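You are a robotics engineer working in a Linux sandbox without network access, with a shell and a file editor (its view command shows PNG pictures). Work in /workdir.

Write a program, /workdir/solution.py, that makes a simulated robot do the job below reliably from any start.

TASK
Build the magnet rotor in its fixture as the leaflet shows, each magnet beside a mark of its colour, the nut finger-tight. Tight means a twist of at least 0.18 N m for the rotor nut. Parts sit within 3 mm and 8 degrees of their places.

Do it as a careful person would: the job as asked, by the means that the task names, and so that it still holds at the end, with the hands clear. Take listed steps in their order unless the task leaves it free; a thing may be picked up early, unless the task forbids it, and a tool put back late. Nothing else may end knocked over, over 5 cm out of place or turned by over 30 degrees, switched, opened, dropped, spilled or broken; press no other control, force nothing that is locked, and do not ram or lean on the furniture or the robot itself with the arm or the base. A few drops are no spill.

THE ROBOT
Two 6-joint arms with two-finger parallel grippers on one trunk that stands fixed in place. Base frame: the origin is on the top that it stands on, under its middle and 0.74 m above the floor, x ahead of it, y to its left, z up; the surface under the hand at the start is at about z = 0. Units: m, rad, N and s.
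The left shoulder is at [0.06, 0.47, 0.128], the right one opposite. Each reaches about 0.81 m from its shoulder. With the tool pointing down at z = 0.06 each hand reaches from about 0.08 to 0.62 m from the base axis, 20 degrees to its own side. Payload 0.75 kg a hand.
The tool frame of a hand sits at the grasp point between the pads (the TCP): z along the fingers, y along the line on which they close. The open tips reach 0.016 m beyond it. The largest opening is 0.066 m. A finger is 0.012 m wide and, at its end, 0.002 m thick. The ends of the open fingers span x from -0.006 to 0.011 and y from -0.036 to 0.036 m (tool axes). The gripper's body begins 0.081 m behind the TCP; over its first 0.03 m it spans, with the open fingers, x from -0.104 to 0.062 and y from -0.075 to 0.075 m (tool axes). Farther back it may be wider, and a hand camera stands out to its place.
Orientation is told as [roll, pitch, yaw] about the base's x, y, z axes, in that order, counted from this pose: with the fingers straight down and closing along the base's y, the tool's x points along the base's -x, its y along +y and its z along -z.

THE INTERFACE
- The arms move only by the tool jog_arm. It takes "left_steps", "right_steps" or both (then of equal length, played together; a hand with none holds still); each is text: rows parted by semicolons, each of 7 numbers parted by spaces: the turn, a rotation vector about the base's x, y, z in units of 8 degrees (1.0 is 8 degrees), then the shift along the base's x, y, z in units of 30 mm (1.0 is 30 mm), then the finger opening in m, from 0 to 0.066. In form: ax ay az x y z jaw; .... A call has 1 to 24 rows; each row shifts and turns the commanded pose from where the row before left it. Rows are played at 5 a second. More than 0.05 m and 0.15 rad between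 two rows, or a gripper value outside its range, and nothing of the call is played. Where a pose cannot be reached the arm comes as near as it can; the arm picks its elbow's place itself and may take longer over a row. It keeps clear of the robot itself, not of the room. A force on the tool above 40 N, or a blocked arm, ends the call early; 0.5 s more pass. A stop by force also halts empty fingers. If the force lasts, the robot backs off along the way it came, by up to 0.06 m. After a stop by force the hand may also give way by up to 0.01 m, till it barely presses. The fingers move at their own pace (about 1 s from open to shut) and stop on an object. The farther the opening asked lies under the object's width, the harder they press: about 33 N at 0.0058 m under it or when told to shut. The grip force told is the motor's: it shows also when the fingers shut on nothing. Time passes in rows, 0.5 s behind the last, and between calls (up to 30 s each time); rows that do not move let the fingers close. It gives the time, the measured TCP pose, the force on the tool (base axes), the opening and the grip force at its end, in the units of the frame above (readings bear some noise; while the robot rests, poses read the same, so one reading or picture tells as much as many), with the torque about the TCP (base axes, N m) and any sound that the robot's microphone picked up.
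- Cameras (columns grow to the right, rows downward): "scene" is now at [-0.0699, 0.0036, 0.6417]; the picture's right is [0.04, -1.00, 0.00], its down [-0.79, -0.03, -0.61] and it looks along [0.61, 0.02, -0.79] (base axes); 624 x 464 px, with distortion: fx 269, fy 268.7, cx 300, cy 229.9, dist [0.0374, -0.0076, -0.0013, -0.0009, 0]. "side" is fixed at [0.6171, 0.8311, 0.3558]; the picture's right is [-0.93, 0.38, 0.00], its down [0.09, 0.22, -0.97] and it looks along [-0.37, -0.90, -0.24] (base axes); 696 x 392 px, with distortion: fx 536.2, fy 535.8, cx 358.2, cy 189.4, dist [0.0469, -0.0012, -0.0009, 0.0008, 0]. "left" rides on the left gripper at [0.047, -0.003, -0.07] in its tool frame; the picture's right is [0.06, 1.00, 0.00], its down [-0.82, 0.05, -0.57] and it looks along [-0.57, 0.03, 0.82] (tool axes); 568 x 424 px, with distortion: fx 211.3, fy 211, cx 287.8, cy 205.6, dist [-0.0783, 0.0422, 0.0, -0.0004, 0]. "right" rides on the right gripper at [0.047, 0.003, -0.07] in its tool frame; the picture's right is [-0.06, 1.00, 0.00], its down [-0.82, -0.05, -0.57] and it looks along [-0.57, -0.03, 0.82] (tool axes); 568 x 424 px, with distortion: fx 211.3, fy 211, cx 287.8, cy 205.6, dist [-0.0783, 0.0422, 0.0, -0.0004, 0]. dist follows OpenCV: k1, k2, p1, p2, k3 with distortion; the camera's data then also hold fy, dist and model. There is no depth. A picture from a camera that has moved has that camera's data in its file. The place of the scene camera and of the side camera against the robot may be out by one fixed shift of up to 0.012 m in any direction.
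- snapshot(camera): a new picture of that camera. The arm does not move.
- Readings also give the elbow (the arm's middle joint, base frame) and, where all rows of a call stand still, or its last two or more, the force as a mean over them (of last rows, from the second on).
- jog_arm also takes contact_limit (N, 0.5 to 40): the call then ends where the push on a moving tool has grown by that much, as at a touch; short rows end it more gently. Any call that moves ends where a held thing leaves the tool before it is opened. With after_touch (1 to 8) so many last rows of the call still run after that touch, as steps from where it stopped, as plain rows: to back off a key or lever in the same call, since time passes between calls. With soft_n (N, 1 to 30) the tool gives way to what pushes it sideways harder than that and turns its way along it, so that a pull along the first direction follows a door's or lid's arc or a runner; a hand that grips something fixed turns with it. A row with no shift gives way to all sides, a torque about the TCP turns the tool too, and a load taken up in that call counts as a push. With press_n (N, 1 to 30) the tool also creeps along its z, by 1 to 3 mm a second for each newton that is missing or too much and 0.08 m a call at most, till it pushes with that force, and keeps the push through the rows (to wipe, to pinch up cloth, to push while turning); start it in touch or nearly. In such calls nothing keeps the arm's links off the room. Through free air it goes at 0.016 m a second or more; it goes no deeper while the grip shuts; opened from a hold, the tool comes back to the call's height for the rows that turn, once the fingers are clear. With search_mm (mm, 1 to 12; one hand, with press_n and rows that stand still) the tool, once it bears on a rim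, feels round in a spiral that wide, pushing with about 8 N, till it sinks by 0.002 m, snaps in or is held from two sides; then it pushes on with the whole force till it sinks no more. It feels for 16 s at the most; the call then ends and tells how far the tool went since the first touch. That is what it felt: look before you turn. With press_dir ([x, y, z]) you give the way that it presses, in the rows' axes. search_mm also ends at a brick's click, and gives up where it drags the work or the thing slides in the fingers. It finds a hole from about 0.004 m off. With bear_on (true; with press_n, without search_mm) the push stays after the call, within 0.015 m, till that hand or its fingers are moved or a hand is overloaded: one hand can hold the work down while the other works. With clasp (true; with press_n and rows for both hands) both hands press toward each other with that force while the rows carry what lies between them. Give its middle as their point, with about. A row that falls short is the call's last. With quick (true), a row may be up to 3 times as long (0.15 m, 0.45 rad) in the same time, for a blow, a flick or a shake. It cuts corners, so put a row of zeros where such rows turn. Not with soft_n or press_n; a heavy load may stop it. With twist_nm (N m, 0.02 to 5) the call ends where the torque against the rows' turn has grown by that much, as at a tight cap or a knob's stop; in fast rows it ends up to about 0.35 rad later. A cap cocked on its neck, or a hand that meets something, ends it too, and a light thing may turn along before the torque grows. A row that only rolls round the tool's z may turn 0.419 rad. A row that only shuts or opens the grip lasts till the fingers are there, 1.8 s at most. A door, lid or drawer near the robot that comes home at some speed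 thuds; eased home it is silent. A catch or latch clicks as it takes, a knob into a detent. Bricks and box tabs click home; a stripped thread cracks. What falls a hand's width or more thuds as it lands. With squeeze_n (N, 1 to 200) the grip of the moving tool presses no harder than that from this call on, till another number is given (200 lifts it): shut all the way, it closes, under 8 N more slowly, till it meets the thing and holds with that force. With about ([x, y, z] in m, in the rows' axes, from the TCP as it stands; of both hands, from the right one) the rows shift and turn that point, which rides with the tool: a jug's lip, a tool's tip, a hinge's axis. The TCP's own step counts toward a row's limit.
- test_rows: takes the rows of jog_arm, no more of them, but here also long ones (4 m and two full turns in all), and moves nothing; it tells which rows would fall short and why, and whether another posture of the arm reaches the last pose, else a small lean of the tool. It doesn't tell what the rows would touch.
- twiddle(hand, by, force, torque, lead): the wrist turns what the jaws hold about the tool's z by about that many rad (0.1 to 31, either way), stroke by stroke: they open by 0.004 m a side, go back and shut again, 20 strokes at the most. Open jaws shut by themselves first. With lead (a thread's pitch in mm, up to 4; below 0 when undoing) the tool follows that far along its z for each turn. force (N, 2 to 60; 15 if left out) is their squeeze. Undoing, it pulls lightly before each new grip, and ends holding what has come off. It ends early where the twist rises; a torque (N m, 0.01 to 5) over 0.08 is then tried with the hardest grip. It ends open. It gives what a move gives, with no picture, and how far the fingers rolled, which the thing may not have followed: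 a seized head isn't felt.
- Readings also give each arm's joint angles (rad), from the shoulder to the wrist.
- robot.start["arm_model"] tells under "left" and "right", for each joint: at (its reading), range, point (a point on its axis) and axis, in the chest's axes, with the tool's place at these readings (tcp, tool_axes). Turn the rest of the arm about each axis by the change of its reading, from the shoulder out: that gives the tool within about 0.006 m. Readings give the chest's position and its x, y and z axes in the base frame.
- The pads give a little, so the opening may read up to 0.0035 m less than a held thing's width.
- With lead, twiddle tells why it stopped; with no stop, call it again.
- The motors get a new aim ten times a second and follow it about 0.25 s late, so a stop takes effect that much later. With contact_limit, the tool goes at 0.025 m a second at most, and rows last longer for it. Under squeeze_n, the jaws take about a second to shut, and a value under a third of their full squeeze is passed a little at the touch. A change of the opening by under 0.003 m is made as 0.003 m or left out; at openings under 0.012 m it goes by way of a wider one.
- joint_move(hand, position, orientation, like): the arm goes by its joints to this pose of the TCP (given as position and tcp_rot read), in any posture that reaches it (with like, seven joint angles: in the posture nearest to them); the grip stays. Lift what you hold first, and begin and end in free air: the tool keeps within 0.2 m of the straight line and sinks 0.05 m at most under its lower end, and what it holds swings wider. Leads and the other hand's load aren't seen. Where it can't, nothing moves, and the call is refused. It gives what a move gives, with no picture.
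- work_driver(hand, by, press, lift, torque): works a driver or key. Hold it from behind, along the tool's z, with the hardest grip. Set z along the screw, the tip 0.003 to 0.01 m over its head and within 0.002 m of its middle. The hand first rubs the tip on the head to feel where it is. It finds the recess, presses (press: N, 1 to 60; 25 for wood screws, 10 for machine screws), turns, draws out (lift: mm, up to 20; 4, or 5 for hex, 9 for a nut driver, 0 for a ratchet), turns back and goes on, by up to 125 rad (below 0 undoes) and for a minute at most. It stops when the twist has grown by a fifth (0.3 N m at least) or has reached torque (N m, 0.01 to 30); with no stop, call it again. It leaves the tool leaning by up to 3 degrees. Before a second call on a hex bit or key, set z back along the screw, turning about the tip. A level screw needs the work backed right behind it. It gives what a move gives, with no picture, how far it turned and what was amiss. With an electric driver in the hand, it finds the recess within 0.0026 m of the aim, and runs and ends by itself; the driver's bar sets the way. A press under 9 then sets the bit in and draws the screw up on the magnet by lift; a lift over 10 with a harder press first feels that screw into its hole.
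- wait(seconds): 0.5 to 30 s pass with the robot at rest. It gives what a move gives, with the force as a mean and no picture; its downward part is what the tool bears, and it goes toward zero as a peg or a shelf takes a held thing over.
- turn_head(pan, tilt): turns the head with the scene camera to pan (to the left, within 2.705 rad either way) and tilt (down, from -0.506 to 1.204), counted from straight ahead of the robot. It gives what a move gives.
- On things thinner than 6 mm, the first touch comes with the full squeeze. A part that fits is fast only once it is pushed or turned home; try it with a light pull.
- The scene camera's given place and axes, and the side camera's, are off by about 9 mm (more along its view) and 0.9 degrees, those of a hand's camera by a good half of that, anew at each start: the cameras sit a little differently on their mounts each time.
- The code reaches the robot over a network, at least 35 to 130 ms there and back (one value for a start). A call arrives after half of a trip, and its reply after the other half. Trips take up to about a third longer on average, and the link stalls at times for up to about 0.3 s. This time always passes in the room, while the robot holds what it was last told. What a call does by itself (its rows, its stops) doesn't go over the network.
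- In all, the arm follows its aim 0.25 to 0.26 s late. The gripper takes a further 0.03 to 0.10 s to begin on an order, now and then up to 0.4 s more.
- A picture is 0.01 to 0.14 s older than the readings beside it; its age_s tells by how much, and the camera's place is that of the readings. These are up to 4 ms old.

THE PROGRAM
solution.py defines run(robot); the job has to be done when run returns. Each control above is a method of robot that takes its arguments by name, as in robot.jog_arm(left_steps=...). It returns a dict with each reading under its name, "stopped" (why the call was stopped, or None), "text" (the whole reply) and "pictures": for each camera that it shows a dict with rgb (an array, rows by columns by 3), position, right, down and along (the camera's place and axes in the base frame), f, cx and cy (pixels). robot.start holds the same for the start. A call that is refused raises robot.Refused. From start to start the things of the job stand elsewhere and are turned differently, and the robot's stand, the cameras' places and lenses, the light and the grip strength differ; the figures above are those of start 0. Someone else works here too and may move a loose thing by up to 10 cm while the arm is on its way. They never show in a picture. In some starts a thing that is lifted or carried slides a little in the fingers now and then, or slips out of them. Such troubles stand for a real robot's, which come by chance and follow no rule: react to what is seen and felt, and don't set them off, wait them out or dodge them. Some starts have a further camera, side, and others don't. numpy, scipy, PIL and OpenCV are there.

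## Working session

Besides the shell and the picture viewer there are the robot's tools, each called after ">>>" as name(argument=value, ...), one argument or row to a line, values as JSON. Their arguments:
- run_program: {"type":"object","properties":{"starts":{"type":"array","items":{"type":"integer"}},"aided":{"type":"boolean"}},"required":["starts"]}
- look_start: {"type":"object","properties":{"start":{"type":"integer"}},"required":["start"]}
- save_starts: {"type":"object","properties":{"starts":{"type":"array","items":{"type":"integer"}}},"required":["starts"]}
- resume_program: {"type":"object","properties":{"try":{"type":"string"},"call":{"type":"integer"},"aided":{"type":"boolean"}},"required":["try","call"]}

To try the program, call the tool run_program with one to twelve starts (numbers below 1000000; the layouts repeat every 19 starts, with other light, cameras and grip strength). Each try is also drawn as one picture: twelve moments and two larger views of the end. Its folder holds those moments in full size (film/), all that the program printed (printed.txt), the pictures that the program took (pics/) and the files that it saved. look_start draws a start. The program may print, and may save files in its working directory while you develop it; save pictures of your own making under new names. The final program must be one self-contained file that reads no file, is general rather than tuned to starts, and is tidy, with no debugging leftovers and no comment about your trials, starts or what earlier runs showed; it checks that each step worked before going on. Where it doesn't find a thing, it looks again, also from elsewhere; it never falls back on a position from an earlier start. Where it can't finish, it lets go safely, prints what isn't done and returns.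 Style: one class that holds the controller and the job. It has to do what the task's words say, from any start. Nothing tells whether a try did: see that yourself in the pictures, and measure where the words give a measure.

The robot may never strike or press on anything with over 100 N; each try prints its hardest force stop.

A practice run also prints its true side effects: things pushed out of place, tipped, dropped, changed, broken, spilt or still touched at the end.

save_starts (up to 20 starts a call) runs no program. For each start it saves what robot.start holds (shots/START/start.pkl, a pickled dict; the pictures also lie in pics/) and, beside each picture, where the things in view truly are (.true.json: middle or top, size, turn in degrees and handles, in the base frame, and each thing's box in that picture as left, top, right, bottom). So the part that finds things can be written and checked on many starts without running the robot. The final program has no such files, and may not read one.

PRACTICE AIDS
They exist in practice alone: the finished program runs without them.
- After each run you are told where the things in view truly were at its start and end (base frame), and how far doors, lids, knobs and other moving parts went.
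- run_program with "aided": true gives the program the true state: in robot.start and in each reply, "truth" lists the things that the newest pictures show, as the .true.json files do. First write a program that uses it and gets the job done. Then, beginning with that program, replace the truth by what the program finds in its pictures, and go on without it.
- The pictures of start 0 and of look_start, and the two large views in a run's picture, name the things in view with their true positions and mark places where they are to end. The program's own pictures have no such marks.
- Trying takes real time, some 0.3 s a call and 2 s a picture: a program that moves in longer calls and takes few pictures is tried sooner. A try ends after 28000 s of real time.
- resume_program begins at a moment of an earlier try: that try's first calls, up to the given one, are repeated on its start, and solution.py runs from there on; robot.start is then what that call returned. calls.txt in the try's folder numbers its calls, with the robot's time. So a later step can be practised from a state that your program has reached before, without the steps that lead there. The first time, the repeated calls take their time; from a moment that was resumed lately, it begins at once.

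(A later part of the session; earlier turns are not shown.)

```bash
cd /workdir && cat src/c_models.py src/c_search.py
```

```text
# ---------------------------------------------------------------- the things of the job
# Each has its origin in the middle of its foot. Keys and keyways point along -x.

PLATE_TOP, BOSS_TOP, COLLAR_TOP, SHAFT_TOP = 0.010, 0.038, 0.047, 0.120
CORE_HEIGHT, RING_HEIGHT, NUT_HEIGHT = 0.040, 0.009, 0.011
MAGNET = np.array([0.018, 0.005, 0.040])
SLOT_RADIUS, TRAY_TOP, POCKET, STAND_TOP, TIPS = 0.021, 0.006, 0.016, 0.045, 0.0157


def plate_edges(eye, half_x, half_y, rim):
    sides = []
    for k, (out, along) in enumerate([(half_x, half_y), (half_y, half_x)] * 2):
        height = 0.001 if eye @ bearing(k * np.pi / 2) > out else rim
        side = line((out, -along, height), (out, along, height), 18, TO_TABLE, 0.08)
        sides.append(moved(turn(k * np.pi / 2 * Z), side))
    return np.vstack(sides)


def base_edges(eye):
    return np.vstack([plate_edges(eye, 0.05, 0.06, 0.0086),
                      oblong(-0.0429, -0.033, 0.0279, PLATE_TOP, (3, 16), FROM_YELLOW)])


def fixture_edges(eye):
    top = BOSS_TOP - 0.0003
    flat = line((0.022, -0.0125, top), (0.022, 0.0125, top), 8, TO_DARK)
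    return np.vstack([base_edges(eye), arc(0.00713, top, 16, TO_BRIGHT, -2.4, 2.4),
                      oblong(-0.0217, -0.0118, 0.0017, top, (4, 1), FROM_YELLOW, 0.25)]
                     + [moved(turn(k * np.pi / 3 * Z), flat) for k in range(6)])


def rim_edges(eye, radius, height):
    """The upper rim of a brass disc, but for the stretch where its side shows."""
    skip = np.arccos(min(radius / max(norm(eye[:2]), 1e-6), 1.0))
    return arc(radius, height, 44, FROM_BRASS, heading(eye) + skip, heading(eye) + 2 * np.pi - skip)


def pilot_edges(eye):
    near = heading(eye)
    return np.vstack([arc(0.00454, SHAFT_TOP, 14, ANY), arc(0.00605, 0.1185, 8, ANY, near - 1.2, near + 1.2),
                      flanks(eye, 0.00605, 0.110, 0.118, 4, ANY)])


def shaft_edges(eye):
    near = heading(eye)
    return np.vstack([rim_edges(eye, 0.028, COLLAR_TOP), pilot_edges(eye),
                      arc(0.0278, COLLAR_TOP, 8, ANY, near - 0.7, near + 0.7),
                      flanks(eye, 0.00705, 0.096, 0.107, 5, ANY)])


def key_edges(eye):
    """The sides of the shaft's key, as far as the shaft does not hide them."""
    corners = np.array([[-0.0076, 0.0025, 0], [-0.0108, 0.0025, 0], [-0.0108, -0.0025, 0], [-0.0076, -0.0025, 0]])
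    rays = corners - eye * [1, 1, 0]
    order = np.argsort(wrap(heading(rays.T) - heading(-eye)))
    sides = [np.zeros((0, 9))]
    for index, heights in ((order[0], (0.052, 0.078)), (order[-1], (0.078, 0.052))):
        corner, ray = corners[index], rays[index] / norm(rays[index])
        if corner @ ray < 0 or norm(np.cross(corner, ray)) > 0.0085:
            sides.append(line(corner + heights[0] * Z, corner + heights[1] * Z, 12, TO_BRIGHT, 0.0))
    return np.vstack(sides)


def slot_colour(slot):
    return "red" if slot % 2 else "blue"


def core_rims(eye):
    return np.vstack([arc(0.029, CORE_HEIGHT, 48, ANY), arc(0.0083, CORE_HEIGHT, 16, TO_BRIGHT),
                      arc(0.0186, CORE_HEIGHT, 24, TO_DARK), arc(0.0243, CORE_HEIGHT, 24, TO_BRIGHT)])


def core_edges(eye, filled=()):
    parts = [arc(0.029, CORE_HEIGHT, 48, ANY), arc(0.00815, CORE_HEIGHT, 16, TO_BRIGHT, -2.4, 2.4)]
    for slot in range(6):
        mark = oblong(0.0126, 0.0169, 0.0046, CORE_HEIGHT, (2, 3), FROM_COLOUR[slot_colour(slot)], 0.25)
        mouth = oblong(0.0182, 0.0238, 0.0093, CORE_HEIGHT, (3, 7), TO_BRIGHT)
        parts.append(moved(turn(slot * np.pi / 3 * Z), mark if slot in filled else np.vstack([mark, mouth])))
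    return np.vstack(parts)


def keyway_edges(eye):
    return np.vstack([line((-0.0082, y, CORE_HEIGHT), (-0.0109, y, CORE_HEIGHT), 4, TO_BRIGHT if y > 0 else TO_DARK)
                      for y in (0.0027, -0.0027)]
                     + [line((-0.0109, 0.0027, CORE_HEIGHT), (-0.0109, -0.0027, CORE_HEIGHT), 6, TO_BRIGHT),
                        arc(0.00815, CORE_HEIGHT, 6, TO_DARK, np.pi - 0.25, np.pi + 0.25)])


def ring_edges(eye):
    near = heading(eye)
    return np.vstack([rim_edges(eye, 0.028, RING_HEIGHT), arc(0.0278, RING_HEIGHT, 8, ANY, near - 0.7, near + 0.7),
                      arc(0.0084, RING_HEIGHT, 16, ANY)])


def nut_edges(eye):
    return np.vstack([arc(0.0114, NUT_HEIGHT, 30, ANY), arc(0.0072, NUT_HEIGHT, 20, TO_BRIGHT)])


def magnet_edges(eye, colour, covered=0.0):
    """The outline of a magnet with rounded edges, above the height to which a pocket covers it."""
    rounding, middle = 0.0007, MAGNET * Z / 2
    inner, sides = MAGNET / 2 - rounding, [np.zeros((0, 9))]
    for along, size in zip(np.eye(3), MAGNET):
        for signs in ((1, 1), (1, -1), (-1, 1), (-1, -1)):
            quadrant = signs[0] * np.roll(along, 1) + signs[1] * np.roll(along, 2)
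            for way in (along, -along):
                normal = np.cross(way, eye - middle - quadrant * inner)
                if (normal * quadrant >= 0).all():
                    spot = middle + quadrant * inner + rounding * normal / norm(normal)
                    sides.append(line(spot - way * inner, spot + way * inner, 5 + int(size / 0.004),
                                      FROM_COLOUR[colour], 0.08))
    edges = np.vstack(sides)
    return edges[edges[:, 2] >= covered]


def tray_edges(eye):
    return plate_edges(eye, 0.0475, 0.066, 0.005)


def finger_edges(opening):
    """Outline of the finger ends, in the tool's frame, as the hand's camera sees it."""
    sides = []
    for side in (1, -1):
        corners = MM * np.array([[12.8, 10.4, -5], [8.75, 1.5, 15.6], [8.75, -0.2, 15.6],
                                 [-1.3, -0.2, 15.7], [-14.4, 3.5, -20]])
        corners = (corners + opening / 2 * Y) * [1, side, 1]
        for first, count in ((0, 14), (2, 8), (3, 14)):
            sides.append(line(*corners[first:first + 2][::side], count, TO_BRIGHT))
    return np.vstack(sides)


def finger_solids(opening):
    """Corner points of the two fingers, in the tool's frame."""
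    layers = [(-1.3, 8.8, 0, 2, 15.7), (-8, 12.5, 1.7, 10.4, -5), (-22, 18, 5, 22, -50)]
    corners = MM * np.array([(x, y, z) for *xs, inner, outer, z in layers for x in xs for y in (inner, outer)])
    return [(corners + opening / 2 * Y) * [1, side, 1] for side in (1, -1)]


def drum(radius, low, high):
    return np.vstack([arc(radius, height, 16, ANY)[:, :3] for height in (low, high)])


def slab(x0, x1, half, height):
    xs, ys = np.linspace(x0, x1, 2 + int((x1 - x0) / 0.015)), np.linspace(-half, half, 2 + int(half / 0.0075))
    return np.array([(x, y, height) for x in xs for y in ys])


def hand_points(opening):
    """Points on the outside of a hand, in the tool's frame."""
    fingers = [(15.7, -2, 9, 2), (5, -7, 11, 6), (-5, -12, 13, 11), (-28, -17, 17, 17), (-50, -22, 22, 22)]
    body = [(-62, -30, 30, 80), (-62, 30, 68, 28), (-78, -110, -30, 34), (-111, -110, 68, 45), (-170, -55, 55, 50)]
    return np.vstack([slab(x0 * MM, x1 * MM, opening / 2 + out * MM, z * MM) for z, x0, x1, out in fingers]
                     + [slab(x0 * MM, x1 * MM, half * MM, z * MM) for z, x0, x1, half in body])


def part(edges, solids, width, tips, seat, mouth, grips, turns, stop=0.0):
    """tips: where the finger ends hold it. seat: height of its foot in the rotor. mouth and stop: how far over
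    the seat it starts to fit and is let go. grips: the hand's yaws on it. turns: its yaws that fit the rotor."""
    return SimpleNamespace(edges=edges, solids=solids, height=max(solid[:, 2].max() for solid in solids),
                           radius=max(norm(solid[:, :2]).max() for solid in solids), width=width, tips=tips,
                           seat=seat, mouth=mouth, stop=stop, grips=np.array(grips) * DEG, turns=np.array(turns) * DEG)


ALL_ROUND = range(0, 360, 20)
PARTS = {
    "shaft": part(shaft_edges, [drum(0.028, 0.041, 0.048), drum(0.011, 0, SHAFT_TOP)], 0.016, 0.070, 0.010, 0.028,
                  [0, 20, -20, 40, -40, 180, 160, -160, 140, -140], [0]),
    "core": part(core_edges, [drum(0.029, 0, CORE_HEIGHT)], 0.058, 0.020, 0.058, 0.072, ALL_ROUND, [0]),
    "ring": part(ring_edges, [drum(0.028, 0, RING_HEIGHT)], 0.056, 0.002, 0.098, 0.032, ALL_ROUND, ALL_ROUND),
    "nut": part(nut_edges, [drum(0.014, 0, NUT_HEIGHT)], 0.024, 0.002, 0.107, 0.023, ALL_ROUND, ALL_ROUND, 0.010),
    **{colour: part(partial(magnet_edges, colour=colour),
                    [np.array(list(product((-0.5, 0.5), (-0.5, 0.5), (0, 1)))) * MAGNET],
                    0.005, 0.031, 0.058, 0.040, [0, 180], [0, 180], 0.024) for colour in ("red", "blue")},
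}
STEPS = ([("shaft", None), ("core", None)] + [(slot_colour(slot), slot) for slot in (1, 3, 5, 0, 2, 4)]
         + [("ring", None), ("nut", None)])


def in_slot(slot):
    """A magnet's pose in the core."""
    return np.eye(4) if slot is None else turn(slot * np.pi / 3 * Z) @ pose(SLOT_RADIUS * X) @ turn(np.pi / 2 * Z)


def approach_opening(item):
    return min(item.width + 0.018, OPEN)


def grip_pose(item, yaw, lean):
    """The tool's pose on a part, with the middle of the finger ends near the part's axis."""
    return tool_pose((item.tips + 0.005 * abs(np.sin(lean))) * Z, yaw, lean) @ pose([-0.002, 0, -TIPS])


# ---------------------------------------------------------------- coarse search over the whole table

CELL = 0.002
CELLS = np.stack(np.meshgrid(np.arange(-0.2, 0.76, CELL), np.arange(-0.56, 0.56, CELL), [0.0], indexing="ij"), -1)[:, :, 0]


def plan(view, height):
    """The picture laid out on a level plane, as maps from 0 to 1 of what each cell looks like."""
    pixels = project(view, CELLS + height * Z)
    seen = in_sight(view, pixels) & (apply(inverse(view.pose), CELLS + height * Z)[..., 2] > 0.05)
    red, green, blue = np.moveaxis(np.log(sample(view.image, pixels) + 12), -1, 0)
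    table = seen & (green - red > 0.12) & (green > blue - 0.05)
    if table.sum() < 500:
        table = seen | ~seen
    warm, light = red - green - np.median((red - green)[table]), green - np.median(green[table])
    yellow = (red + green) / 2 - blue - np.median(((red + green) / 2 - blue)[table])
    maps = dict(thing=(warm - 0.05) / 0.13, light=light / 2 + 0.5, yellow=(yellow - 0.05) / 0.25,
                glare=(red - 5.35) / 0.15, red=(red - green - 0.25) / 0.25, blue=(blue - green - 0.15) / 0.2)
    return SimpleNamespace(**{name: (np.clip(cells, 0, 1) * seen).astype(np.float32) for name, cells in maps.items()})


def band(cells, inner, outer):
    """For each cell, the mean of a map between two distances from it."""
    steps = np.arange(-int(outer / CELL), int(outer / CELL) + 1) * CELL
    distance = np.hypot(steps[:, None], steps)
    kernel = ((distance >= inner) & (distance <= outer)).astype(np.float32)
    return cv2.filter2D(cells, -1, kernel / kernel.sum())


def patch(cells, half_x, half_y, x=0.0, y=0.0):
    """For each cell, the mean of a map over an oblong at some offset from it."""
    means = cv2.blur(cells, (2 * round(half_y / CELL) + 1, 2 * round(half_x / CELL) + 1))
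    return np.roll(means, (-round(x / CELL), -round(y / CELL)), (0, 1))


def likeness(view, name):
    """For each cell, how much the picture looks as if the named thing stood there."""
    if name == "fixture":
        top = plan(view, PLATE_TOP)
        ends = np.minimum(*(patch(top.thing * (1 - top.light), 0.025, 0.008, 0, side * 0.048) for side in (1, -1)))
        label = patch(top.yellow * top.thing, 0.003, 0.024, -0.038) - patch(top.yellow, 0.003, 0.024, -0.026)
        return np.minimum(2 * ends, 1) * (label + 0.3) * (1.1 - band(top.thing, 0.08, 0.09))
    if name == "tray":
        top = plan(view, 0.036)
        return np.minimum(patch(top.red, 0.01, 0.05, -0.026), patch(top.blue, 0.01, 0.05, 0.026)) * 4
    if name == "stand":
        foot, top = plan(view, 0.005), plan(view, STAND_TOP)
        hole = band(top.light, 0.011, 0.016) - band(top.light, 0, 0.005)
        return (patch(foot.thing * np.minimum(2.2 * foot.light, 1), 0.028, 0.028) - band(foot.thing, 0.05, 0.06)
                - band(foot.yellow, 0, 0.028) + 2 * np.minimum(hole, 0.3))
    if name == "nut":
        top = plan(view, NUT_HEIGHT)
        hole = band(top.light, 0.008, 0.011) - band(top.light, 0, 0.004)
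        return (band(top.thing, 0.007, 0.012) - 1.5 * band(top.thing, 0.017, 0.023) - band(top.yellow, 0, 0.012)
                + 2 * np.minimum(hole, 0.3) - 0.2)
    top = plan(view, {"shaft": COLLAR_TOP, "core": CORE_HEIGHT, "ring": RING_HEIGHT}[name])
    body, brass = np.maximum(top.thing, top.blue), top.thing * np.maximum(top.yellow, top.glare)
    disc = band(body, 0.012, 0.027) - band(body, 0.032, 0.038)
    if name == "core":
        slots = band(top.light, 0.025, 0.028) + band(top.light, 0.011, 0.016) - 2 * band(top.light, 0.019, 0.023)
        hole = band(top.light, 0.011, 0.016) - band(top.light, 0, 0.005)
        return disc - band(brass, 0.018, 0.024) + np.minimum(2 * slots, 0.2) + np.minimum(2 * hole, 0.2) - 0.2
    disc = (disc + band(brass, 0.013, 0.026) - band(brass, 0.031, 0.036)) / 2
    if name == "ring":
        return disc * (0.7 + 0.3 * np.minimum(6 * (band(top.light, 0.012, 0.018) - band(top.light, 0, 0.005)), 1))
    thread = plan(view, 0.105)
    return disc * (0.7 + 0.3 * band(thread.thing * (1 - np.maximum(thread.yellow, thread.glare)), 0, 0.005))


def leaflet_distance(view):
    """For each cell, how far it lies from the stretch of table that the standing leaflet covers."""
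    top = plan(view, 0.0)
    paper = (cv2.blur(top.thing * (top.light > 0.42) * (CELLS[..., 0] > 0.2), (5, 5)) > 0.5).astype(np.uint8)
    paper = cv2.morphologyEx(paper, cv2.MORPH_OPEN, np.ones((7, 7), np.uint8))
    outlines = cv2.findContours(paper, cv2.RETR_EXTERNAL, cv2.CHAIN_APPROX_SIMPLE)[0]
    large = [outline for outline in outlines if cv2.contourArea(outline) * CELL ** 2 > 0.012]
    paper = cv2.drawContours(np.zeros_like(paper), large, -1, 1, cv2.FILLED)
    paper = cv2.morphologyEx(paper, cv2.MORPH_OPEN, cv2.getStructuringElement(cv2.MORPH_ELLIPSE, (35, 35)))
    return np.minimum(cv2.distanceTransform(1 - paper, cv2.DIST_L2, 5) * CELL - 0.008, 1.0)


def cell_of(points):
    index = np.clip(np.round((points - CELLS[0, 0])[..., :2] / CELL), 0, np.array(CELLS.shape[:2]) - 1)
    return tuple(np.moveaxis(index.astype(int), -1, 0))


def peaks(scores, count, least):
    """The best places on a map of scores, each with its score."""
    scores, places = scores.copy(), []
    while len(places) < count and scores.max() > least:
        places.append((CELLS[np.unravel_index(scores.argmax(), scores.shape)], scores.max()))
        scores[norm(CELLS - places[-1][0]) < 0.03] = 0
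    return places
```

```bash
cd /workdir && cat src/d_arm.py
```

```text
# ---------------------------------------------------------------- arm kinematics

REAL_JOINTS = [0, 1, 3, 4, 5, 6]
LEAST_ELBOW = 0.42
FRICTION = np.array([0.002, 0.012, 0.006, 0.003, 0.004, 0.002])
OPEN, HOVER = 0.066, 0.165


def to_chain(model, chest):
    axes = np.array(model["axis"])[REAL_JOINTS]
    return SimpleNamespace(axes=axes / norm(axes)[:, None], points=np.array(model["point"])[REAL_JOINTS] + chest,
                           zero=np.array(model["at"])[REAL_JOINTS], limits=np.array(model["range"])[REAL_JOINTS],
                           tool=pose(np.add(model["tcp"], chest),
                                     Rotation.from_matrix(np.transpose(model["tool_axes"])).as_matrix()))


def forward(chain, joints):
    """The tool's pose, and how it shifts and turns with each joint."""
    frame, axes, points = np.eye(4), [], []
    for axis, point, angle in zip(chain.axes, chain.points, joints - chain.zero):
        axes.append(frame[:3, :3] @ axis)
        points.append(apply(frame, point))
        frame = frame @ pose(point) @ turn(angle * axis) @ pose(-point)
    frame = frame @ chain.tool
    return frame, np.c_[np.cross(axes, frame[:3, 3] - points), axes].T


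def solve(chain, goal, seed=None):
    """Joint angles for a pose of the tool, or None where there are none."""
    if seed is None:
        waist = -heading(goal[:3, 3] - chain.points[1])
        seed = [waist, 0.4, 1.3, 0.0, 1.2, wrap(heading(goal[:3, 1]) - np.pi / 2 + waist)]
    joints = np.array(seed, float)
    for _ in range(30):
        frame, slopes = forward(chain, joints)
        miss = gap(frame, goal)
        if np.abs(miss).max() < 2e-6:
            return joints
        step = np.linalg.solve(slopes.T @ slopes + 1e-7 * np.eye(6), slopes.T @ miss)
        joints += step * min(1.0, 0.4 / np.abs(step).max())
    return None


def within_reach(chain, joints):
    return (joints is not None and joints[2] > LEAST_ELBOW
            and (joints > chain.limits[:, 0] + 0.1).all() and (joints < chain.limits[:, 1] - 0.1).all())


class Trouble(Exception):
    """A step did not work out."""


# ---------------------------------------------------------------- controller and job

class RotorBuilder:
    """Drives the two arms by sight and builds the rotor with them."""

    def __init__(self, robot):
        self.robot = robot
        self.arms = [self.new_arm(side) for side in ("right", "left")]
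        self.note(robot.start)
        for arm in self.arms:
            arm.aim = arm.joints.copy()
            arm.lens = inverse(arm.read) @ to_view(robot.start["pictures"][arm.side]).pose
        self.places, self.wrong, self.mounted, self.slots, self.leaflet = {}, [], [], [], None

    def new_arm(self, side):
        """A joint rests where its aim, less its sag and the lead that friction takes up, puts it.

        errors: offsets of the six joints, the camera's mounting error, and the fixture's x, y and yaw."""
        start = self.robot.start
        doubt = np.r_[np.array([1, 1.5, 1.5, 2, 2, 2]) * DEG, [0.0004] * 3, [0.5 * DEG] * 3, 0.02, 0.02, 2 * DEG]
        return SimpleNamespace(side=side, chain=to_chain(start["arm_model"][side], start["chest position"]),
                               jaw=OPEN, load=None, knows_fixture=False, sag=np.zeros(6), lead=np.zeros(6), mount=np.eye(4),
                               errors=np.zeros(15), doubt=np.diag(doubt ** 2))

    # ------------------------------------------------------------ moving

    def note(self, reply):
        self.stopped = reply["stopped"]
        for arm in self.arms:
            axes = Rotation.from_euler("xyz", reply[arm.side + "_tcp_rot"]).as_matrix() @ DOWN
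            arm.joints = np.array(reply[arm.side + "_joint angles"])[REAL_JOINTS]
            arm.width = reply[arm.side + "_width"]
            self.note_pose(arm, pose(reply[arm.side + "_position"], axes))
        return reply

    def note_pose(self, arm, read):
        joints = solve(arm.chain, read, arm.joints)
        arm.read, arm.joints = read, arm.joints if joints is None else joints

    def tool(self, arm):
        """Where the tool truly is, as far as its camera has shown."""
        return forward(arm.chain, arm.joints + arm.errors[:6])[0]

    def play(self, arm, aims, **options):
        """Takes the commanded pose through a list of joint aims."""
        rows, last = [], forward(arm.chain, arm.aim)[0]
        for aim in aims:
            following = forward(arm.chain, aim)[0]
            step, last = gap(last, following), following
            count = int(max(norm(step[:3]) / 0.046, norm(step[3:]) / 0.145)) + 1
            units = np.r_[step[3:] / (8 * DEG), step[:3] / 0.03] / count
            rows += [" ".join(f"{value:.4f}" for value in (*units, arm.jaw))] * count
        arm.aim = aims[-1]
        for first in range(0, len(rows), 24):
            self.note(self.robot.jog_arm(**{arm.side + "_steps": ";".join(rows[first:first + 24])}, **options))
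            if self.stopped:
                self.lose_track(arm)
                break

    def lose_track(self, arm):
        """After a stop or a call that moves by itself, the aim is taken to be at rest."""
        arm.aim, arm.lead = arm.joints + arm.sag, np.zeros(6)

    def track(self, arm, joints, goal, pace):
        """True joint angles along a straight line to a goal."""
        last, origin, track = solve(arm.chain, goal), forward(arm.chain, joints)[0][:3, 3], [joints]
        if last is None:
            raise Trouble(f"the {arm.side} arm cannot reach {np.round(goal[:3, 3], 3)}")
        count = int(max(norm(goal[:3, 3] - origin) / pace, np.abs(last - joints).max() / 0.13)) + 1
        for share in np.arange(1, count + 1) / count:
            seed = joints + share * (last - joints)
            frame = pose(origin + share * (goal[:3, 3] - origin), forward(arm.chain, seed)[0][:3, :3])
            solved = solve(arm.chain, frame, seed)
            track.append(seed if solved is None else solved)
        return np.array(track)

    def glide(self, arm, goal, pace=0.03, free=True):
        """Moves along a straight line, leading each joint by its friction. Free moves teach the sag."""
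        track, aims = self.track(arm, arm.joints + arm.errors[:6], goal, pace) - arm.errors[:6], []
        for step, joints in zip(np.diff(track, axis=0), track[1:]):
            arm.lead = arm.lead + (np.sign(step) * FRICTION - arm.lead) * np.minimum(np.abs(step) / 0.003, 1)
            aims.append(joints + arm.sag + arm.lead)
        self.play(arm, aims + aims[-1:] * (1 + (pace > 0.01)))
        if self.stopped:
            raise Trouble(f"the {arm.side} arm was stopped: {self.stopped}")
        travel = norm((track[-1] - track[0])[:3])
        arm.doubt[:6, :6] += np.eye(6) * (0.004 * travel) ** 2
        arm.short = track[-1] - arm.joints
        if free:
            self.learn_sag(arm, 0.9 if travel > 0.1 else 0.6)

    def learn_sag(self, arm, share):
        arm.sag = np.clip(arm.sag + share * arm.short, -0.1, 0.1)

    def settle(self, arm, goal, held=np.eye(4), across=0.0005, height=0.0015, tries=10, pace=0.01):
        """Brings the tool, or a thing held at a pose in it, to rest within the given distances of a goal."""
        for attempt in range(tries + 1):
            now = self.tool(arm) @ held
            miss = gap(now, goal)
            near = norm(miss[:2]) < across and abs(miss[2]) < height and norm(miss[3:]) < 0.006 + 6 * across
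            if near or attempt == tries:
                return near
            slack = turn(-miss[3:] * min(1.0, 0.003 / norm(miss[3:])))
            self.glide(arm, pose(goal[:3, 3], (slack @ goal)[:3, :3]) @ inverse(held), pace=pace)

    def grip(self, arm, opening, **options):
        arm.jaw = opening
        self.play(arm, [arm.aim] * 3, **options)

    # ------------------------------------------------------------ seeing

    def snap(self, arm):
        view = to_view(self.robot.snapshot(camera=arm.side)["pictures"][arm.side])
        self.note_pose(arm, view.pose @ inverse(arm.lens))
        return view

    def calibrate_camera(self, arm):
        """Finds how the hand's camera sits on its mount from where the open fingers show."""
        view = self.snap(arm)
        sight = arm.read[:3, 3] - view.pose[:3, 3]

        def model(eye):
            return finger_edges(arm.width)

        guesses = [slide(view, model, pose(share * sight) @ arm.read, 32) for share in (-0.12, -0.06, 0, 0.06, 0.12)]
        seen, quality = max((fit(view, model, guess, [0.01] * 3 + [0.008] * 3, (5, 3, 2, 1.5)) for guess in guesses),
                            key=lambda result: result[1])
        arm.mount = inverse(seen) @ arm.read
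        return quality > 0.7

    def camera_pose(self, arm):
        return self.tool(arm) @ twist(arm.errors[6:12]) @ arm.mount @ arm.lens

    def look(self, arm):
        """A picture from the hand, with the camera's true place and the fingers marked as covering."""
        view = self.snap(arm)
        view.pose = self.camera_pose(arm)
        return hide(view, *(apply(self.tool(arm), finger) for finger in finger_solids(arm.width)))

    def learn_errors(self, arm, view, seen, level=0.0, doubts=(0.0005, 0.2 * DEG), landmark=False):
        """Corrects the arm's errors by a thing that is known to stand upright at a given level.

        The fixture is a landmark as well. Returns the thing's pose after the correction."""
        tool, slopes = forward(arm.chain, arm.joints + arm.errors[:6])
        slopes = np.c_[slopes, np.kron(np.eye(2), tool[:3, :3]), -np.eye(6)[:, [0, 1, 5]]]
        slopes[:3, :12] += np.cross(slopes[3:, :12].T, seen[:3, 3] - tool[:3, 3]).T
        rows = list(range(6)) if landmark else [2, 3, 4]
        expected = self.fixture_pose(arm) if landmark else upright(pose(seen[:3, 3] * [1, 1, 0], seen[:3, :3]))
        miss, slopes = gap(seen, pose(level * Z) @ expected)[rows], slopes[rows]
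        spread = slopes @ arm.doubt @ slopes.T + np.diag(np.repeat(doubts, 3)[rows] ** 2)
        gain = arm.doubt @ slopes.T @ np.linalg.inv(spread)
        arm.errors += gain @ miss
        arm.doubt -= gain @ slopes @ arm.doubt
        before, view.pose = view.pose, self.camera_pose(arm)
        return view.pose @ inverse(before) @ seen

    def fixture_pose(self, arm):
        return pose([*arm.errors[12:14], 0.0]) @ turn(arm.errors[14] * Z)
```

```bash
cd /workdir && head -c 29000 src/e_job.py
```

```text
    def sight(self, arm, model, guess, span=0, cover=(), level=0.0, **options):
        """The pose of a thing that stands upright near a guess, or None where it does not show.

        Where its level is known, the sighting also corrects the arm's errors."""
        self.view = hide(self.look(arm), *cover)
        if span:
            guess = slide(self.view, model, guess, span)
        rough, _ = fit(self.view, model, guess, [0.015] * 3 + [0.05] * 3, (8, 5, 3))
        seen, quality = fit(self.view, model, rough, [0.01] * 3 + [0.03] * 3)
        if quality < 0.5 or seen[2, 2] < np.cos(9 * DEG) or (level is not None and abs(seen[2, 3] - level) > 0.02):
            return None
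        return seen if level is None else self.learn_errors(arm, self.view, seen, level, **options)

    # ------------------------------------------------------------ knowing the table
    # Places are kept as the scene camera gives them; each arm has its own shift against that.

    def shift(self, arm):
        return self.fixture_pose(arm)[:3, 3] - self.places["fixture"]

    def overviews(self):
        """Pictures of the whole table: from the head at several angles, then from the hands."""
        for arm in self.arms:
            self.park(arm)
        for pan, tilt in ((0.0, 1.1), (0.4, 1.0), (-0.4, 1.0)):
            self.note(self.robot.turn_head(pan=pan, tilt=tilt))
            yield to_view(self.robot.snapshot(camera="scene")["pictures"]["scene"])
        for arm in self.arms:
            side = np.sign(arm.chain.points[1, 1])
            self.glide(arm, tool_pose([0.18, side * 0.26, 0.26], -side * 0.9))
            view = self.look(arm)
            self.park(arm)
            if "fixture" in self.places:
                view.pose = pose(-self.shift(arm)) @ view.pose
            yield view

    def find_station(self):
        for view in self.overviews():
            self.leaflet = leaflet_distance(view)
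            found = [peaks(likeness(view, name) * (self.leaflet > 0), 1, least)
                     for name, least in (("fixture", 0.7), ("tray", 0.2))]
            if all(found):
                self.places["fixture"], self.places["tray"] = (best[0][0] for best in found)
                for arm in self.arms:
                    arm.errors[12:14] = self.places["fixture"][:2]
                return
        raise Trouble("the fixture and the magnet tray are not in sight")

    def survey(self, wanted):
        """Finds the loose parts anew, and goes on looking until the wanted one is among them."""
        names = [name for name in ("shaft", "core", "ring", "nut") if name not in self.mounted]
        for view in self.overviews():
            free = (self.leaflet > 0) & (norm(CELLS) > 0.05)
            for name, half in (("fixture", (0.04, 0.05)), ("tray", (0.045, 0.065)), ("stand", (0.02, 0.02))):
                if name in self.places:
                    free &= (np.abs(CELLS - self.places[name])[..., :2] > half).any(-1)
            sought, options = names + ["stand"] * ("stand" not in self.places), []
            for name in sought:
                scores = likeness(view, name) * free
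                for other, place in self.wrong:
                    scores[norm(CELLS - place) < 0.02 * (other == name)] *= 0.6
                options.append(peaks(scores, 3, 0.33) + [(None, 0.0)])
            apart = (choice for choice in product(*options)
                     if all(a is None or b is None or norm(a - b) > 0.033 for (a, _), (b, _) in combinations(choice, 2)))
            for name, (place, _) in zip(sought, max(apart, key=lambda choice: sum(score for _, score in choice))):
                self.places.pop(name, None)
                if place is not None:
                    self.places[name] = place
            if wanted in self.places or wanted not in names:
                return
        raise Trouble(f"the {wanted} is not in sight")

    def obstacles(self, arm, skip):
        """Upright blocks as x, y, half length, half width, rounding and top."""
        sizes = {"fixture": [(0.05, 0.06, 0.001, 0.012), (0, 0, 0.026, BOSS_TOP)],
                 "tray": [(0.048, 0.066, 0.004, 0.007), (0.037, 0.049, 0.004, 0.047)],
                 "stand": [(0.03, 0.03, 0.005, 0.007), (0, 0, 0.024, STAND_TOP)]}
        sizes.update({name: [(0, 0, item.radius + 0.005, item.height)] for name, item in PARTS.items()})
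        blocks = [(0, 0, 0, 0, 0.045, 0.09), (-0.015, 0, 0, 0, 0.02, 0.7)]
        blocks += [(*other.chain.points[1, :2], 0, 0, 0.085, 0.2) for other in self.arms]
        for name, place in self.places.items():
            if name not in skip:
                blocks += [(*(place + self.shift(arm))[:2], *size) for size in sizes[name]]
        for name in set(self.mounted) - set(skip):
            blocks += [(*arm.errors[12:14], 0, 0, norm(solid[0, :2]), PARTS[name].seat + solid[:, 2].max())
                       for solid in PARTS[name].solids]
        return np.array(blocks)

    def clearance(self, arm, points, skip=()):
        blocks = self.obstacles(arm, skip)
        beside = norm(np.maximum(np.abs(points[:, None, :2] - blocks[:, :2]) - blocks[:, 2:4], 0)) - blocks[:, 4]
        leaning_back = points - self.shift(arm) - points[:, 2:] * X / 2.75
        return min(np.maximum(beside, points[:, 2:] - blocks[:, 5]).min(),
                   np.maximum(self.leaflet[cell_of(leaning_back)], points[:, 2] - 0.28).min())

    # ------------------------------------------------------------ getting about

    def comfort(self, arm, tools, opening, skip=()):
        """How good some poses of a hand are: None if out of reach, else mostly their clearance."""
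        joints = [solve(arm.chain, tool) for tool in tools]
        if not all(within_reach(arm.chain, angles) for angles in joints):
            return None
        room = self.clearance(arm, np.vstack([apply(tool, hand_points(opening)) for tool in tools]), skip)
        return room, min(room, 0.02) - 0.001 * abs(joints[0][5]) - 0.02 * max(0.0, 0.9 - min(q[2] for q in joints))

    def travel(self, arm, goal, skip=()):
        """Goes up to the goal's height at least, over to it by a way that is clear, and down."""
        start = self.tool(arm)
        if start[2, 3] < goal[2, 3] - 0.005:
            self.glide(arm, at_height(start, self.highest(arm, start, goal[2, 3])), pace=0.015)
            start = self.tool(arm)
        points = hand_points(arm.jaw)
        if arm.load:
            points = np.vstack([points, *(apply(arm.held, solid) for solid in PARTS[arm.load].solids)])
        over = at_height(goal, self.highest(arm, goal, start[2, 3]))
        aside = pose([0.2, 0.5 * arm.chain.points[1, 1], max(start[2, 3], goal[2, 3])])
        back = (start[:3, 3] - goal[:3, 3]) * [1, 1, 0]
        ways = [[pose(0.08 * back / norm(back)) @ over] * int(norm(back) > 0.12)]
        ways += [[pose(0.06 * bearing(angle * DEG)) @ over] for angle in range(0, 360, 60)]
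        ways += [[pose(aside[:3, 3], frame[:3, :3]) for frame in (start, goal)] + way for way in ways]
        best, room = None, -1.0
        for way in ways:
            track = [arm.joints + arm.errors[:6]]
            if all(within_reach(arm.chain, solve(arm.chain, frame)) for frame in way):
                for frame in way + [over]:
                    track += list(self.track(arm, track[-1], frame, 0.012)[1:])
                rooms = [self.clearance(arm, apply(forward(arm.chain, joints)[0], points), skip) for joints in track]
                enough = min(0.012, rooms[0], rooms[-1]) - 0.002
                if min(rooms) > room:
                    best, room = way, min(rooms)
                if room >= enough:
                    break
        for frame in best:
            self.glide(arm, frame)
        self.glide(arm, over, pace=0.02)
        if over[2, 3] > goal[2, 3] + 0.005:
            self.glide(arm, goal, pace=0.02)

    def highest(self, arm, frame, height):
        """The greatest height up to a given one at which a pose is within reach."""
        while height > frame[2, 3] and not within_reach(arm.chain, solve(arm.chain, at_height(frame, height))):
            height -= 0.004
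        return max(height, frame[2, 3])

    def park(self, arm):
        goal = tool_pose([0.24, 0.9 * arm.chain.points[1, 1], 0.25], 0.0)
        if norm(gap(self.tool(arm), goal)[:3]) > 0.03:
            if self.leaflet is None or "fixture" not in self.places:
                self.glide(arm, goal)
            else:
                self.travel(arm, at_height(goal, 0.19))
                self.glide(arm, goal)

    def take_turn(self, arm):
        """Sends the other arm out of the way. An arm's first turn starts with a look at the fixture."""
        self.park(self.arms[arm is self.arms[0]])
        if arm.knows_fixture:
            return
        arm.jaw = OPEN
        toward = heading(self.places["fixture"] - arm.chain.points[1])
        for height, yaw, span in ((HOVER, 0.5 * toward, 55), (0.13, 0.0, 15)):
            spots = (tool_pose(self.fixture_pose(arm)[:3, 3] - back * bearing(toward) + height * Z, yaw)
                     for back in np.arange(0, 0.3, 0.01))
            spot = next(spot for spot in spots if within_reach(arm.chain, solve(arm.chain, pose(0.02 * Z) @ spot)))
            if self.clearance(arm, apply(spot, hand_points(OPEN))) > 0.01 or not arm.knows_fixture:
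                self.travel(arm, spot)
                self.sight_fixture(arm, span)
                arm.knows_fixture = True

    def covers(self, arm, names):
        """Outlines of the given mounted parts and of the part in the hand."""
        solids = [apply(self.fixture_pose(arm), solid + PARTS[name].seat * Z)
                  for name in names if name not in ("red", "blue") for solid in PARTS[name].solids]
        return solids + [apply(self.tool(arm) @ arm.held, solid) for solid in PARTS[arm.load].solids] if arm.load else solids

    def sight_fixture(self, arm, span=0):
        for span in (span, span + 25):
            seen = self.sight(arm, fixture_edges, self.fixture_pose(arm), span, self.covers(arm, self.mounted),
                              landmark=True)
            if seen is not None:
                return seen
        raise Trouble(f"the {arm.side} hand does not see the fixture")

    # ------------------------------------------------------------ planning

    def seat_of(self, arm, name, slot):
        """Where a part belongs, as far as it is known without a new look."""
        return self.fixture_pose(arm) @ pose(PARTS[name].seat * Z) @ in_slot(slot)

    def carry_height(self, name):
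        """How high a part's foot is carried."""
        return {"shaft": 0.065, "red": 0.110, "blue": 0.110}.get(name, 0.143)

    def plan_mounting(self, arm, name, held, seat):
        """The best way round for a held part on its seat, as merit and pose, or None."""
        item, options = PARTS[name], []
        for angle in item.turns:
            turned = seat @ turn(angle * Z)
            tools = [at_height(turned, height) @ inverse(held) for height in (item.seat + item.stop, self.carry_height(name))]
            rating = self.comfort(arm, tools, item.width + 0.004, ("fixture", *PARTS))
            if rating and rating[0] > 0:
                options.append((rating[1], turned))
        return max(options, key=lambda option: option[0], default=None)

    def plan_grips(self, arm, name, where, leans=(0.0,), skip=()):
        """The ways in which an arm can take a part, as merit, room, and the part's pose in the hand."""
        item, options = PARTS[name], []
        for lean, yaw in product(leans, item.grips):
            held = inverse(grip_pose(item, yaw, lean))
            tool = where @ inverse(held)
            rating = self.comfort(arm, [tool, at_height(tool, max(HOVER - 0.02, tool[2, 3]))], approach_opening(item),
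                                  (name, *skip))
            if rating:
                options.append((rating[1] - 0.015 * abs(lean) - 0.002 * (name == "shaft") * abs(yaw), rating[0], held))
        return sorted(options, key=lambda option: -option[0])

    def plan_direct(self, arm, name, where, slot, skip=()):
        """The best grip with which an arm can both take a part and mount it, as merit and pose, or None."""
        options, seat = [], self.seat_of(arm, name, slot)
        for merit, room, held in self.plan_grips(arm, name, where, skip=skip):
            mounting = room > 0.002 and self.plan_mounting(arm, name, held, seat)
            if mounting:
                options.append((merit + mounting[0], held))
            if len(PARTS[name].turns) > 2:
                break
        return max(options, key=lambda option: option[0], default=None)

    def plan_pick(self, name, place, yaw, slot, arms, skip=()):
        """The arm and the grip for a part, and whether that arm can go on to mount it."""
        wheres = [(arm, pose(place + self.shift(arm)) @ turn(yaw * Z)) for arm in arms]
        direct = [(plan, arm) for arm, where in wheres for plan in [self.plan_direct(arm, name, where, slot, skip)] if plan]
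        if direct:
            (_, held), arm = max(direct, key=lambda option: option[0][0])
            return arm, held, True
        others = [(option, arm) for arm, where in wheres
                  for option in self.plan_grips(arm, name, where, (0.0, 0.3, -0.3, 0.55, -0.55), skip)[:1]]
        if not others:
            raise Trouble(f"the {name} is out of reach")
        (_, _, held), arm = max(others, key=lambda option: option[0][0])
        return arm, held, False

    def plan_spot(self, arm, slot):
        """A free spot to stand the held part on, from which an arm can mount it."""
        name, item, now = arm.load, PARTS[arm.load], self.tool(arm) @ arm.held
        middle = self.places["fixture"]
        spots = [np.array([x, y, 0.0]) for x in np.arange(0.06, 0.46, 0.02) for y in np.arange(-0.36, 0.37, 0.02)]
        rooms = [self.clearance(arm, (spot + self.shift(arm))[None] + 0.003 * Z, (name,)) - item.radius for spot in spots]
        order = np.argsort([-min(room, 0.06) + 0.1 * norm(spot - middle) for spot, room in zip(spots, rooms)])
        for spot in (spots[index] for index in order if rooms[index] > 0.015):
            if any(norm((spot - other.chain.points[1])[:2]) > 0.55 for other in (arm, self.nearest_arm())):
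                continue
            for yaw in np.radians([0, 60, -60, 120, -120, 180]):
                where = pose(spot + self.shift(arm)) @ turn((heading(now[:3, 0]) + yaw) * Z)
                tools = [at_height(where, height) @ inverse(arm.held) for height in (0.0, 0.07)]
                rating = self.comfort(arm, tools, approach_opening(item), (name,))
                if rating and rating[0] > 0.008 and any(
                        self.plan_direct(other, name, pose(self.shift(other) - self.shift(arm)) @ where, slot)
                        for other in self.arms):
                    return where
        raise Trouble(f"there is no free spot for the {name}")

    def nearest_arm(self):
        return min(self.arms, key=lambda arm: norm(arm.chain.points[1] - self.places["fixture"]))

    # ------------------------------------------------------------ handling

    def find_key(self, arm, where):
        """Looks at the standing shaft from several sides to tell which way its key points."""
        tools = [tool_pose(where[:3, 3] + 0.095 * Z, yaw) for yaw in np.radians(np.arange(0, 360, 45))]
        tools = [tool for tool in tools if (self.comfort(arm, [tool], OPEN, ("shaft",)) or [0])[0] > 0.008]
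        tools.sort(key=lambda tool: solve(arm.chain, tool)[5] * -np.sign(arm.joints[5] + 1e-9))
        self.settle(arm, pose(where[:3, 3] + 0.095 * Z, self.tool(arm)[:3, :3]), across=0.004, height=0.005, pace=0.02)
        sightings = []
        for tool in tools:
            self.glide(arm, pose(where[:3, 3] + 0.095 * Z, tool[:3, :3]))
            seen = self.sight(arm, shaft_edges, pose(where[:3, 3]), 10, level=where[2, 3], doubts=(0.003, 0.3 * DEG))
            if seen is None:
                raise Trouble("the shaft is no longer where it was")
            where = pose(seen[:3, 3])
            sightings.append((self.view, where @ swing(Z, seen[:3, 2])))
        return where @ turn(best_turn(sightings, key_edges)[0] * Z)

    def sight_part(self, arm, name, guess, span, level=0.0):
        """The pose of a standing part. The core's is turned to its marks and its keyway."""
        item = PARTS[name]
        if name == "core":
            view = self.look(arm)
            guess = slide(view, core_rims, guess, max(span, 4))
            guess, span = fit(view, core_rims, guess, [0.015] * 3 + [0.03, 0.03, 1e-4], (6, 4, 2))[0], 0
            guess = guess @ turn(best_turn([(view, guess)], core_edges, 120 * DEG)[0] * Z)
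        doubts = (0.0005, 0.2 * DEG) if name == "core" else (0.003, 0.3 * DEG if name == "shaft" else 3 * DEG)
        seen = self.sight(arm, item.edges, guess, span, level=level, doubts=doubts)
        if seen is not None and name == "core":
            seen = max((seen @ turn(third * 120 * DEG * Z) for third in range(3)),
                       key=lambda frame: support(self.view, frame, keyway_edges))
        return seen

    def pick_loose(self, name):
        """Finds a loose part and takes it. Returns the arm and whether it can mount the part."""
        item = PARTS[name]
        if name not in self.places:
            self.survey(name)
        for _ in range(3):
            place = self.places[name]
            arm, held, _ = self.plan_pick(name, place, 0.0, None, self.arms)
            self.take_turn(arm)
            where = pose(place + self.shift(arm))
            arm.jaw = OPEN
            self.travel(arm, self.hover(arm, where @ inverse(held)))
            where = self.sight_part(arm, name, where, 40)
            if where is None:
                self.wrong.append((name, self.places.pop(name)))
                raise Trouble(f"the {name} is not where it seemed to be")
            self.places[name] = where[:3, 3] * [1, 1, 0] - self.shift(arm)
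            if norm(self.places[name] - place) < 0.025:
                break
        where = self.find_key(arm, where) if name == "shaft" else upright(where)
        _, held, direct = self.plan_pick(name, self.places[name], heading(where[:3, 0]), None, [arm])
        self.take(arm, name, where, held)
        return arm, direct

    def hover(self, arm, tool):
        return at_height(tool, self.highest(arm, tool, HOVER))

    def take(self, arm, name, where, held, level=0.0):
        """Closes in on a standing part by sight, grips it and lifts it a little."""
        item = PARTS[name]
        above = 0.0 if name == "shaft" else item.height - item.tips + 0.008
        if name != "shaft":
            self.travel(arm, self.hover(arm, where @ inverse(held)))
            self.glide(arm, pose((above + 0.012) * Z) @ where @ inverse(held), pace=0.02)
        arm.jaw = approach_opening(item)
        for across, height in ((0.002, 0.003), (0.0008, 0.002)):
            self.settle(arm, pose(above * Z) @ where, held, across, height)
            model = partial(item.edges, covered=POCKET * (level > 0)) if name in ("red", "blue") else item.edges
            seen = self.sight(arm, model, where, 10, level=None)
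            if seen is None:
                self.places.pop(name, None)
                raise Trouble(f"the {name} is no longer where it was")
            where = self.stand_up(seen, name, where[2, 3], None if len(item.grips) == 2 or name == "core" else where)
        self.settle(arm, where, held, 0.001, 0.0008, tries=5, pace=0.005)
        self.grip(arm, 0.0)
        if not -0.004 < arm.width - item.width < 0.005 or arm.width < 0.002:
            self.let_go(arm, item)
            self.places.pop(name, None)
            raise Trouble(f"the fingers did not close on the {name}")
        self.places.pop(name, None)
        arm.load, arm.held = name, inverse(self.tool(arm)) @ where
        arm.held[1, 3] = 0.0
        lift = self.tool(arm)
        self.glide(arm, pose(0.025 * Z) @ lift, pace=0.005)

    def stand_up(self, seen, name, level, like):
        """A sighted pose made upright and moved along the line of sight to its known level."""
        top = apply(seen, (COLLAR_TOP if name == "shaft" else PARTS[name].height) * Z)
        ray, rise = top - self.view.pose[:3, 3], top[2] - seen[2, 3]
        if name not in ("core", "shaft"):
            top = top + ray * (level + rise - top[2]) / ray[2]
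        return pose(top - rise * Z) @ turn(heading((seen if like is None else like)[:3, 0]) * Z)

    def check_load(self, arm):
        """Sees how the held part sits in the fingers now."""
        name, item = arm.load, PARTS[arm.load]
        view = self.look(arm)
        if arm.width > max(item.width - 0.005, 0.002):
            doubt = [0.004, 0.0004, 0.002, 0.01, 0.05, 0.01] if len(item.grips) == 2 else [0.004] * 3 + [0.05] * 3
            for span in (0, 25):
                guess = self.tool(arm) @ arm.held
                guess = slide(view, item.edges, guess, span) if span else guess
                seen, quality = fit(view, item.edges, guess, doubt, (6, 4, 3, 2, 1.5))
                if quality > 0.55:
                    arm.held = inverse(self.tool(arm)) @ seen
                    return
            raise Trouble(f"the {name} does not sit well in the fingers")
        arm.load = None
        raise Trouble(f"the {name} has slipped out of the fingers")

    def lower(self, arm, seat, mouth, stop=0.0, across=0.0004):
        """Brings the held part down to stop over its seat. Where it bears on a rim it feels round for the way in."""
        self.settle(arm, pose((mouth + 0.003) * Z) @ seat, arm.held, across, 0.001, pace=0.004)
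        height, stalls = (self.tool(arm) @ arm.held)[2, 3] - seat[2, 3], 0
        while height > stop - 0.0005 and not (stalls and height < stop + 0.003):
            if stalls > 18:
                raise Trouble(f"the {arm.load} does not go in")
            step = 0.005 if stalls or height < mouth + 0.004 else 0.008
            reach = 0.0006 * np.sqrt(stalls)
            feel = pose(reach * bearing(2.4 * stalls)) @ pose(seat[:3, 3]) @ turn((-1) ** stalls * 45 * reach * Z)
            goal = pose(max(height - step, stop - 0.0035) * Z) @ feel @ pose(axes=seat[:3, :3])
            self.glide(arm, goal @ inverse(arm.held), pace=0.002, free=False)
            sunk = height - ((self.tool(arm) @ arm.held)[2, 3] - seat[2, 3])
            height -= sunk
            if sunk > 0.6 * step and not stalls:
                self.learn_sag(arm, 0.5)
            stalls = 0 if sunk > 0.0012 else stalls + 1

    def let_go(self, arm, item):
        tool = self.tool(arm)
        self.grip(arm, item.width + 0.005 if item.width < 0.01 else approach_opening(item))
        arm.load = None
        self.glide(arm, pose(0.012 * Z) @ tool, pace=0.004, free=False)
        self.glide(arm, at_height(tool, self.highest(arm, tool, max(HOVER, tool[2, 3] + 0.012))), pace=0.015)

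    def put_down(self, arm, slot):
        """Stands the held part on a free spot. Returns its pose there."""
        name = arm.load
        self.check_load(arm)
        where = self.plan_spot(arm, slot)
        self.travel(arm, at_height(where, 0.07) @ inverse(arm.held))
        self.settle(arm, at_height(where, 0.015), arm.held, 0.003, 0.003, pace=0.015)
        self.check_load(arm)
        self.lower(arm, where, 0.0, across=0.001)
        where = upright(self.tool(arm) @ arm.held)
        self.let_go(arm, PARTS[name])
        self.places[name] = where[:3, 3] * [1, 1, 0] - self.shift(arm)
        return where

    def sight_seat(self, arm, name, slot):
        if slot is None:
            return self.sight_fixture(arm) @ pose(PARTS[name].seat * Z)
        return self.sight_core(arm) @ in_slot(slot)

    def sight_core(self, arm):
        """The mounted core's pose."""
        level = PARTS["core"].seat
        cover = self.covers(arm, ()) + [apply(self.fixture_pose(arm), drum(0.0085, 0.098, 0.13))]
        for span in (8, 25):
            seen = self.sight(arm, partial(core_edges, filled=self.slots), self.fixture_pose(arm) @ pose(level * Z),
                              span, cover, level)
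            if seen is not None:
                return seen
        raise Trouble("the core does not show on the shaft")

    def mount(self, arm, slot):
        """Carries the held part to the rotor and fits it."""
        name, item = arm.load, PARTS[arm.load]
        self.check_load(arm)
        rough = self.seat_of(arm, name, slot)
        plan = self.plan_mounting(arm, name, arm.held, rough)
        if plan is None:
            raise Trouble(f"the {name} cannot be mounted as it is held")
        way_round, seat = inverse(rough) @ plan[1], plan[1]
        self.travel(arm, at_height(seat, self.carry_height(name)) @ inverse(arm.held))
        for above, across in ((0.009, 0.002), (0.004, 0.001)):
            self.settle(arm, pose((item.mouth + above) * Z) @ seat, arm.held, across, 0.002)
            self.check_load(arm)
            seat = self.sight_seat(arm, name, slot) @ way_round
        self.lower(arm, seat, item.mouth, item.stop, 0.0004 if name in ("shaft", "red", "blue") else 0.0008)

    def pick_magnet(self, colour, slot):
        """Takes the next magnet of a colour from the tray. Returns the arm and whether it can mount the magnet."""
        row = sum(slot_colour(done) == colour for done in self.slots)
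        pocket = np.array([0.026 if colour == "blue" else -0.026, 0.044 * (1 - row), TRAY_TOP])
        arm, held, direct = self.plan_pick(colour, self.places["tray"] + pocket, 0.0, slot, self.arms, ("tray",))
        self.take_turn(arm)
        tray = pose(self.places["tray"] + self.shift(arm))
        arm.jaw = OPEN
        self.travel(arm, self.hover(arm, tray @ pose(pocket) @ inverse(held)))
        tray = self.sight(arm, tray_edges, tray, 30, doubts=(0.002, 0.7 * DEG))
        if tray is None:
            raise Trouble("the magnet tray does not show")
        self.places["tray"] = tray[:3, 3] * [1, 1, 0] - self.shift(arm)
        self.take(arm, colour, at_height(upright(tray) @ pose(pocket), TRAY_TOP), held, TRAY_TOP)
        return arm, direct

    # ------------------------------------------------------------ the job

    def fit_part(self, name, slot=None):
        arm, direct = self.pick_loose(name) if slot is None else self.pick_magnet(name, slot)
        if not direct:
            where = self.put_down(arm, slot)
            if slot is None:
                arm, direct = self.pick_loose(name)
            else:
                arm, held, direct = self.plan_pick(name, self.places[name], heading(where[:3, 0]), slot, self.arms)
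                self.take_turn(arm)
                arm.jaw = OPEN
                where = pose(self.places[name] + self.shift(arm), where[:3, :3])
                self.travel(arm, self.hover(arm, where @ inverse(held)))
                seen = self.sight(arm, PARTS[name].edges, where, 30, level=None)
                self.take(arm, name, self.stand_up(seen, name, 0.0, where), held)
        self.mount(arm, slot)
        if name == "nut":
            self.tighten(arm)
        self.let_go(arm, PARTS[name])
        self.mounted.append(name)
        self.slots += [slot] * (slot is not None)

    def tighten(self, arm):
        for _ in range(4):
            reply = self.note(self.robot.twiddle(hand=arm.side, by=20, force=15, torque=0.35, lead=1.5))
            self.lose_track(arm)
            P(reply["text"][:400], fmt(self.tool(arm)))
            self.sight(arm, nut_edges, self.tool(arm) @ arm.held, 20, level=None)

    def build(self):
        for arm in self.arms:
            self.park(arm)
            self.calibrate_camera(arm)
        self.find_station()
        for name, slot in STEPS:
            if slot is None:
                self.survey(name)
            self.fit_part(name, slot)
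        for arm in self.arms:
            self.park(arm)
```

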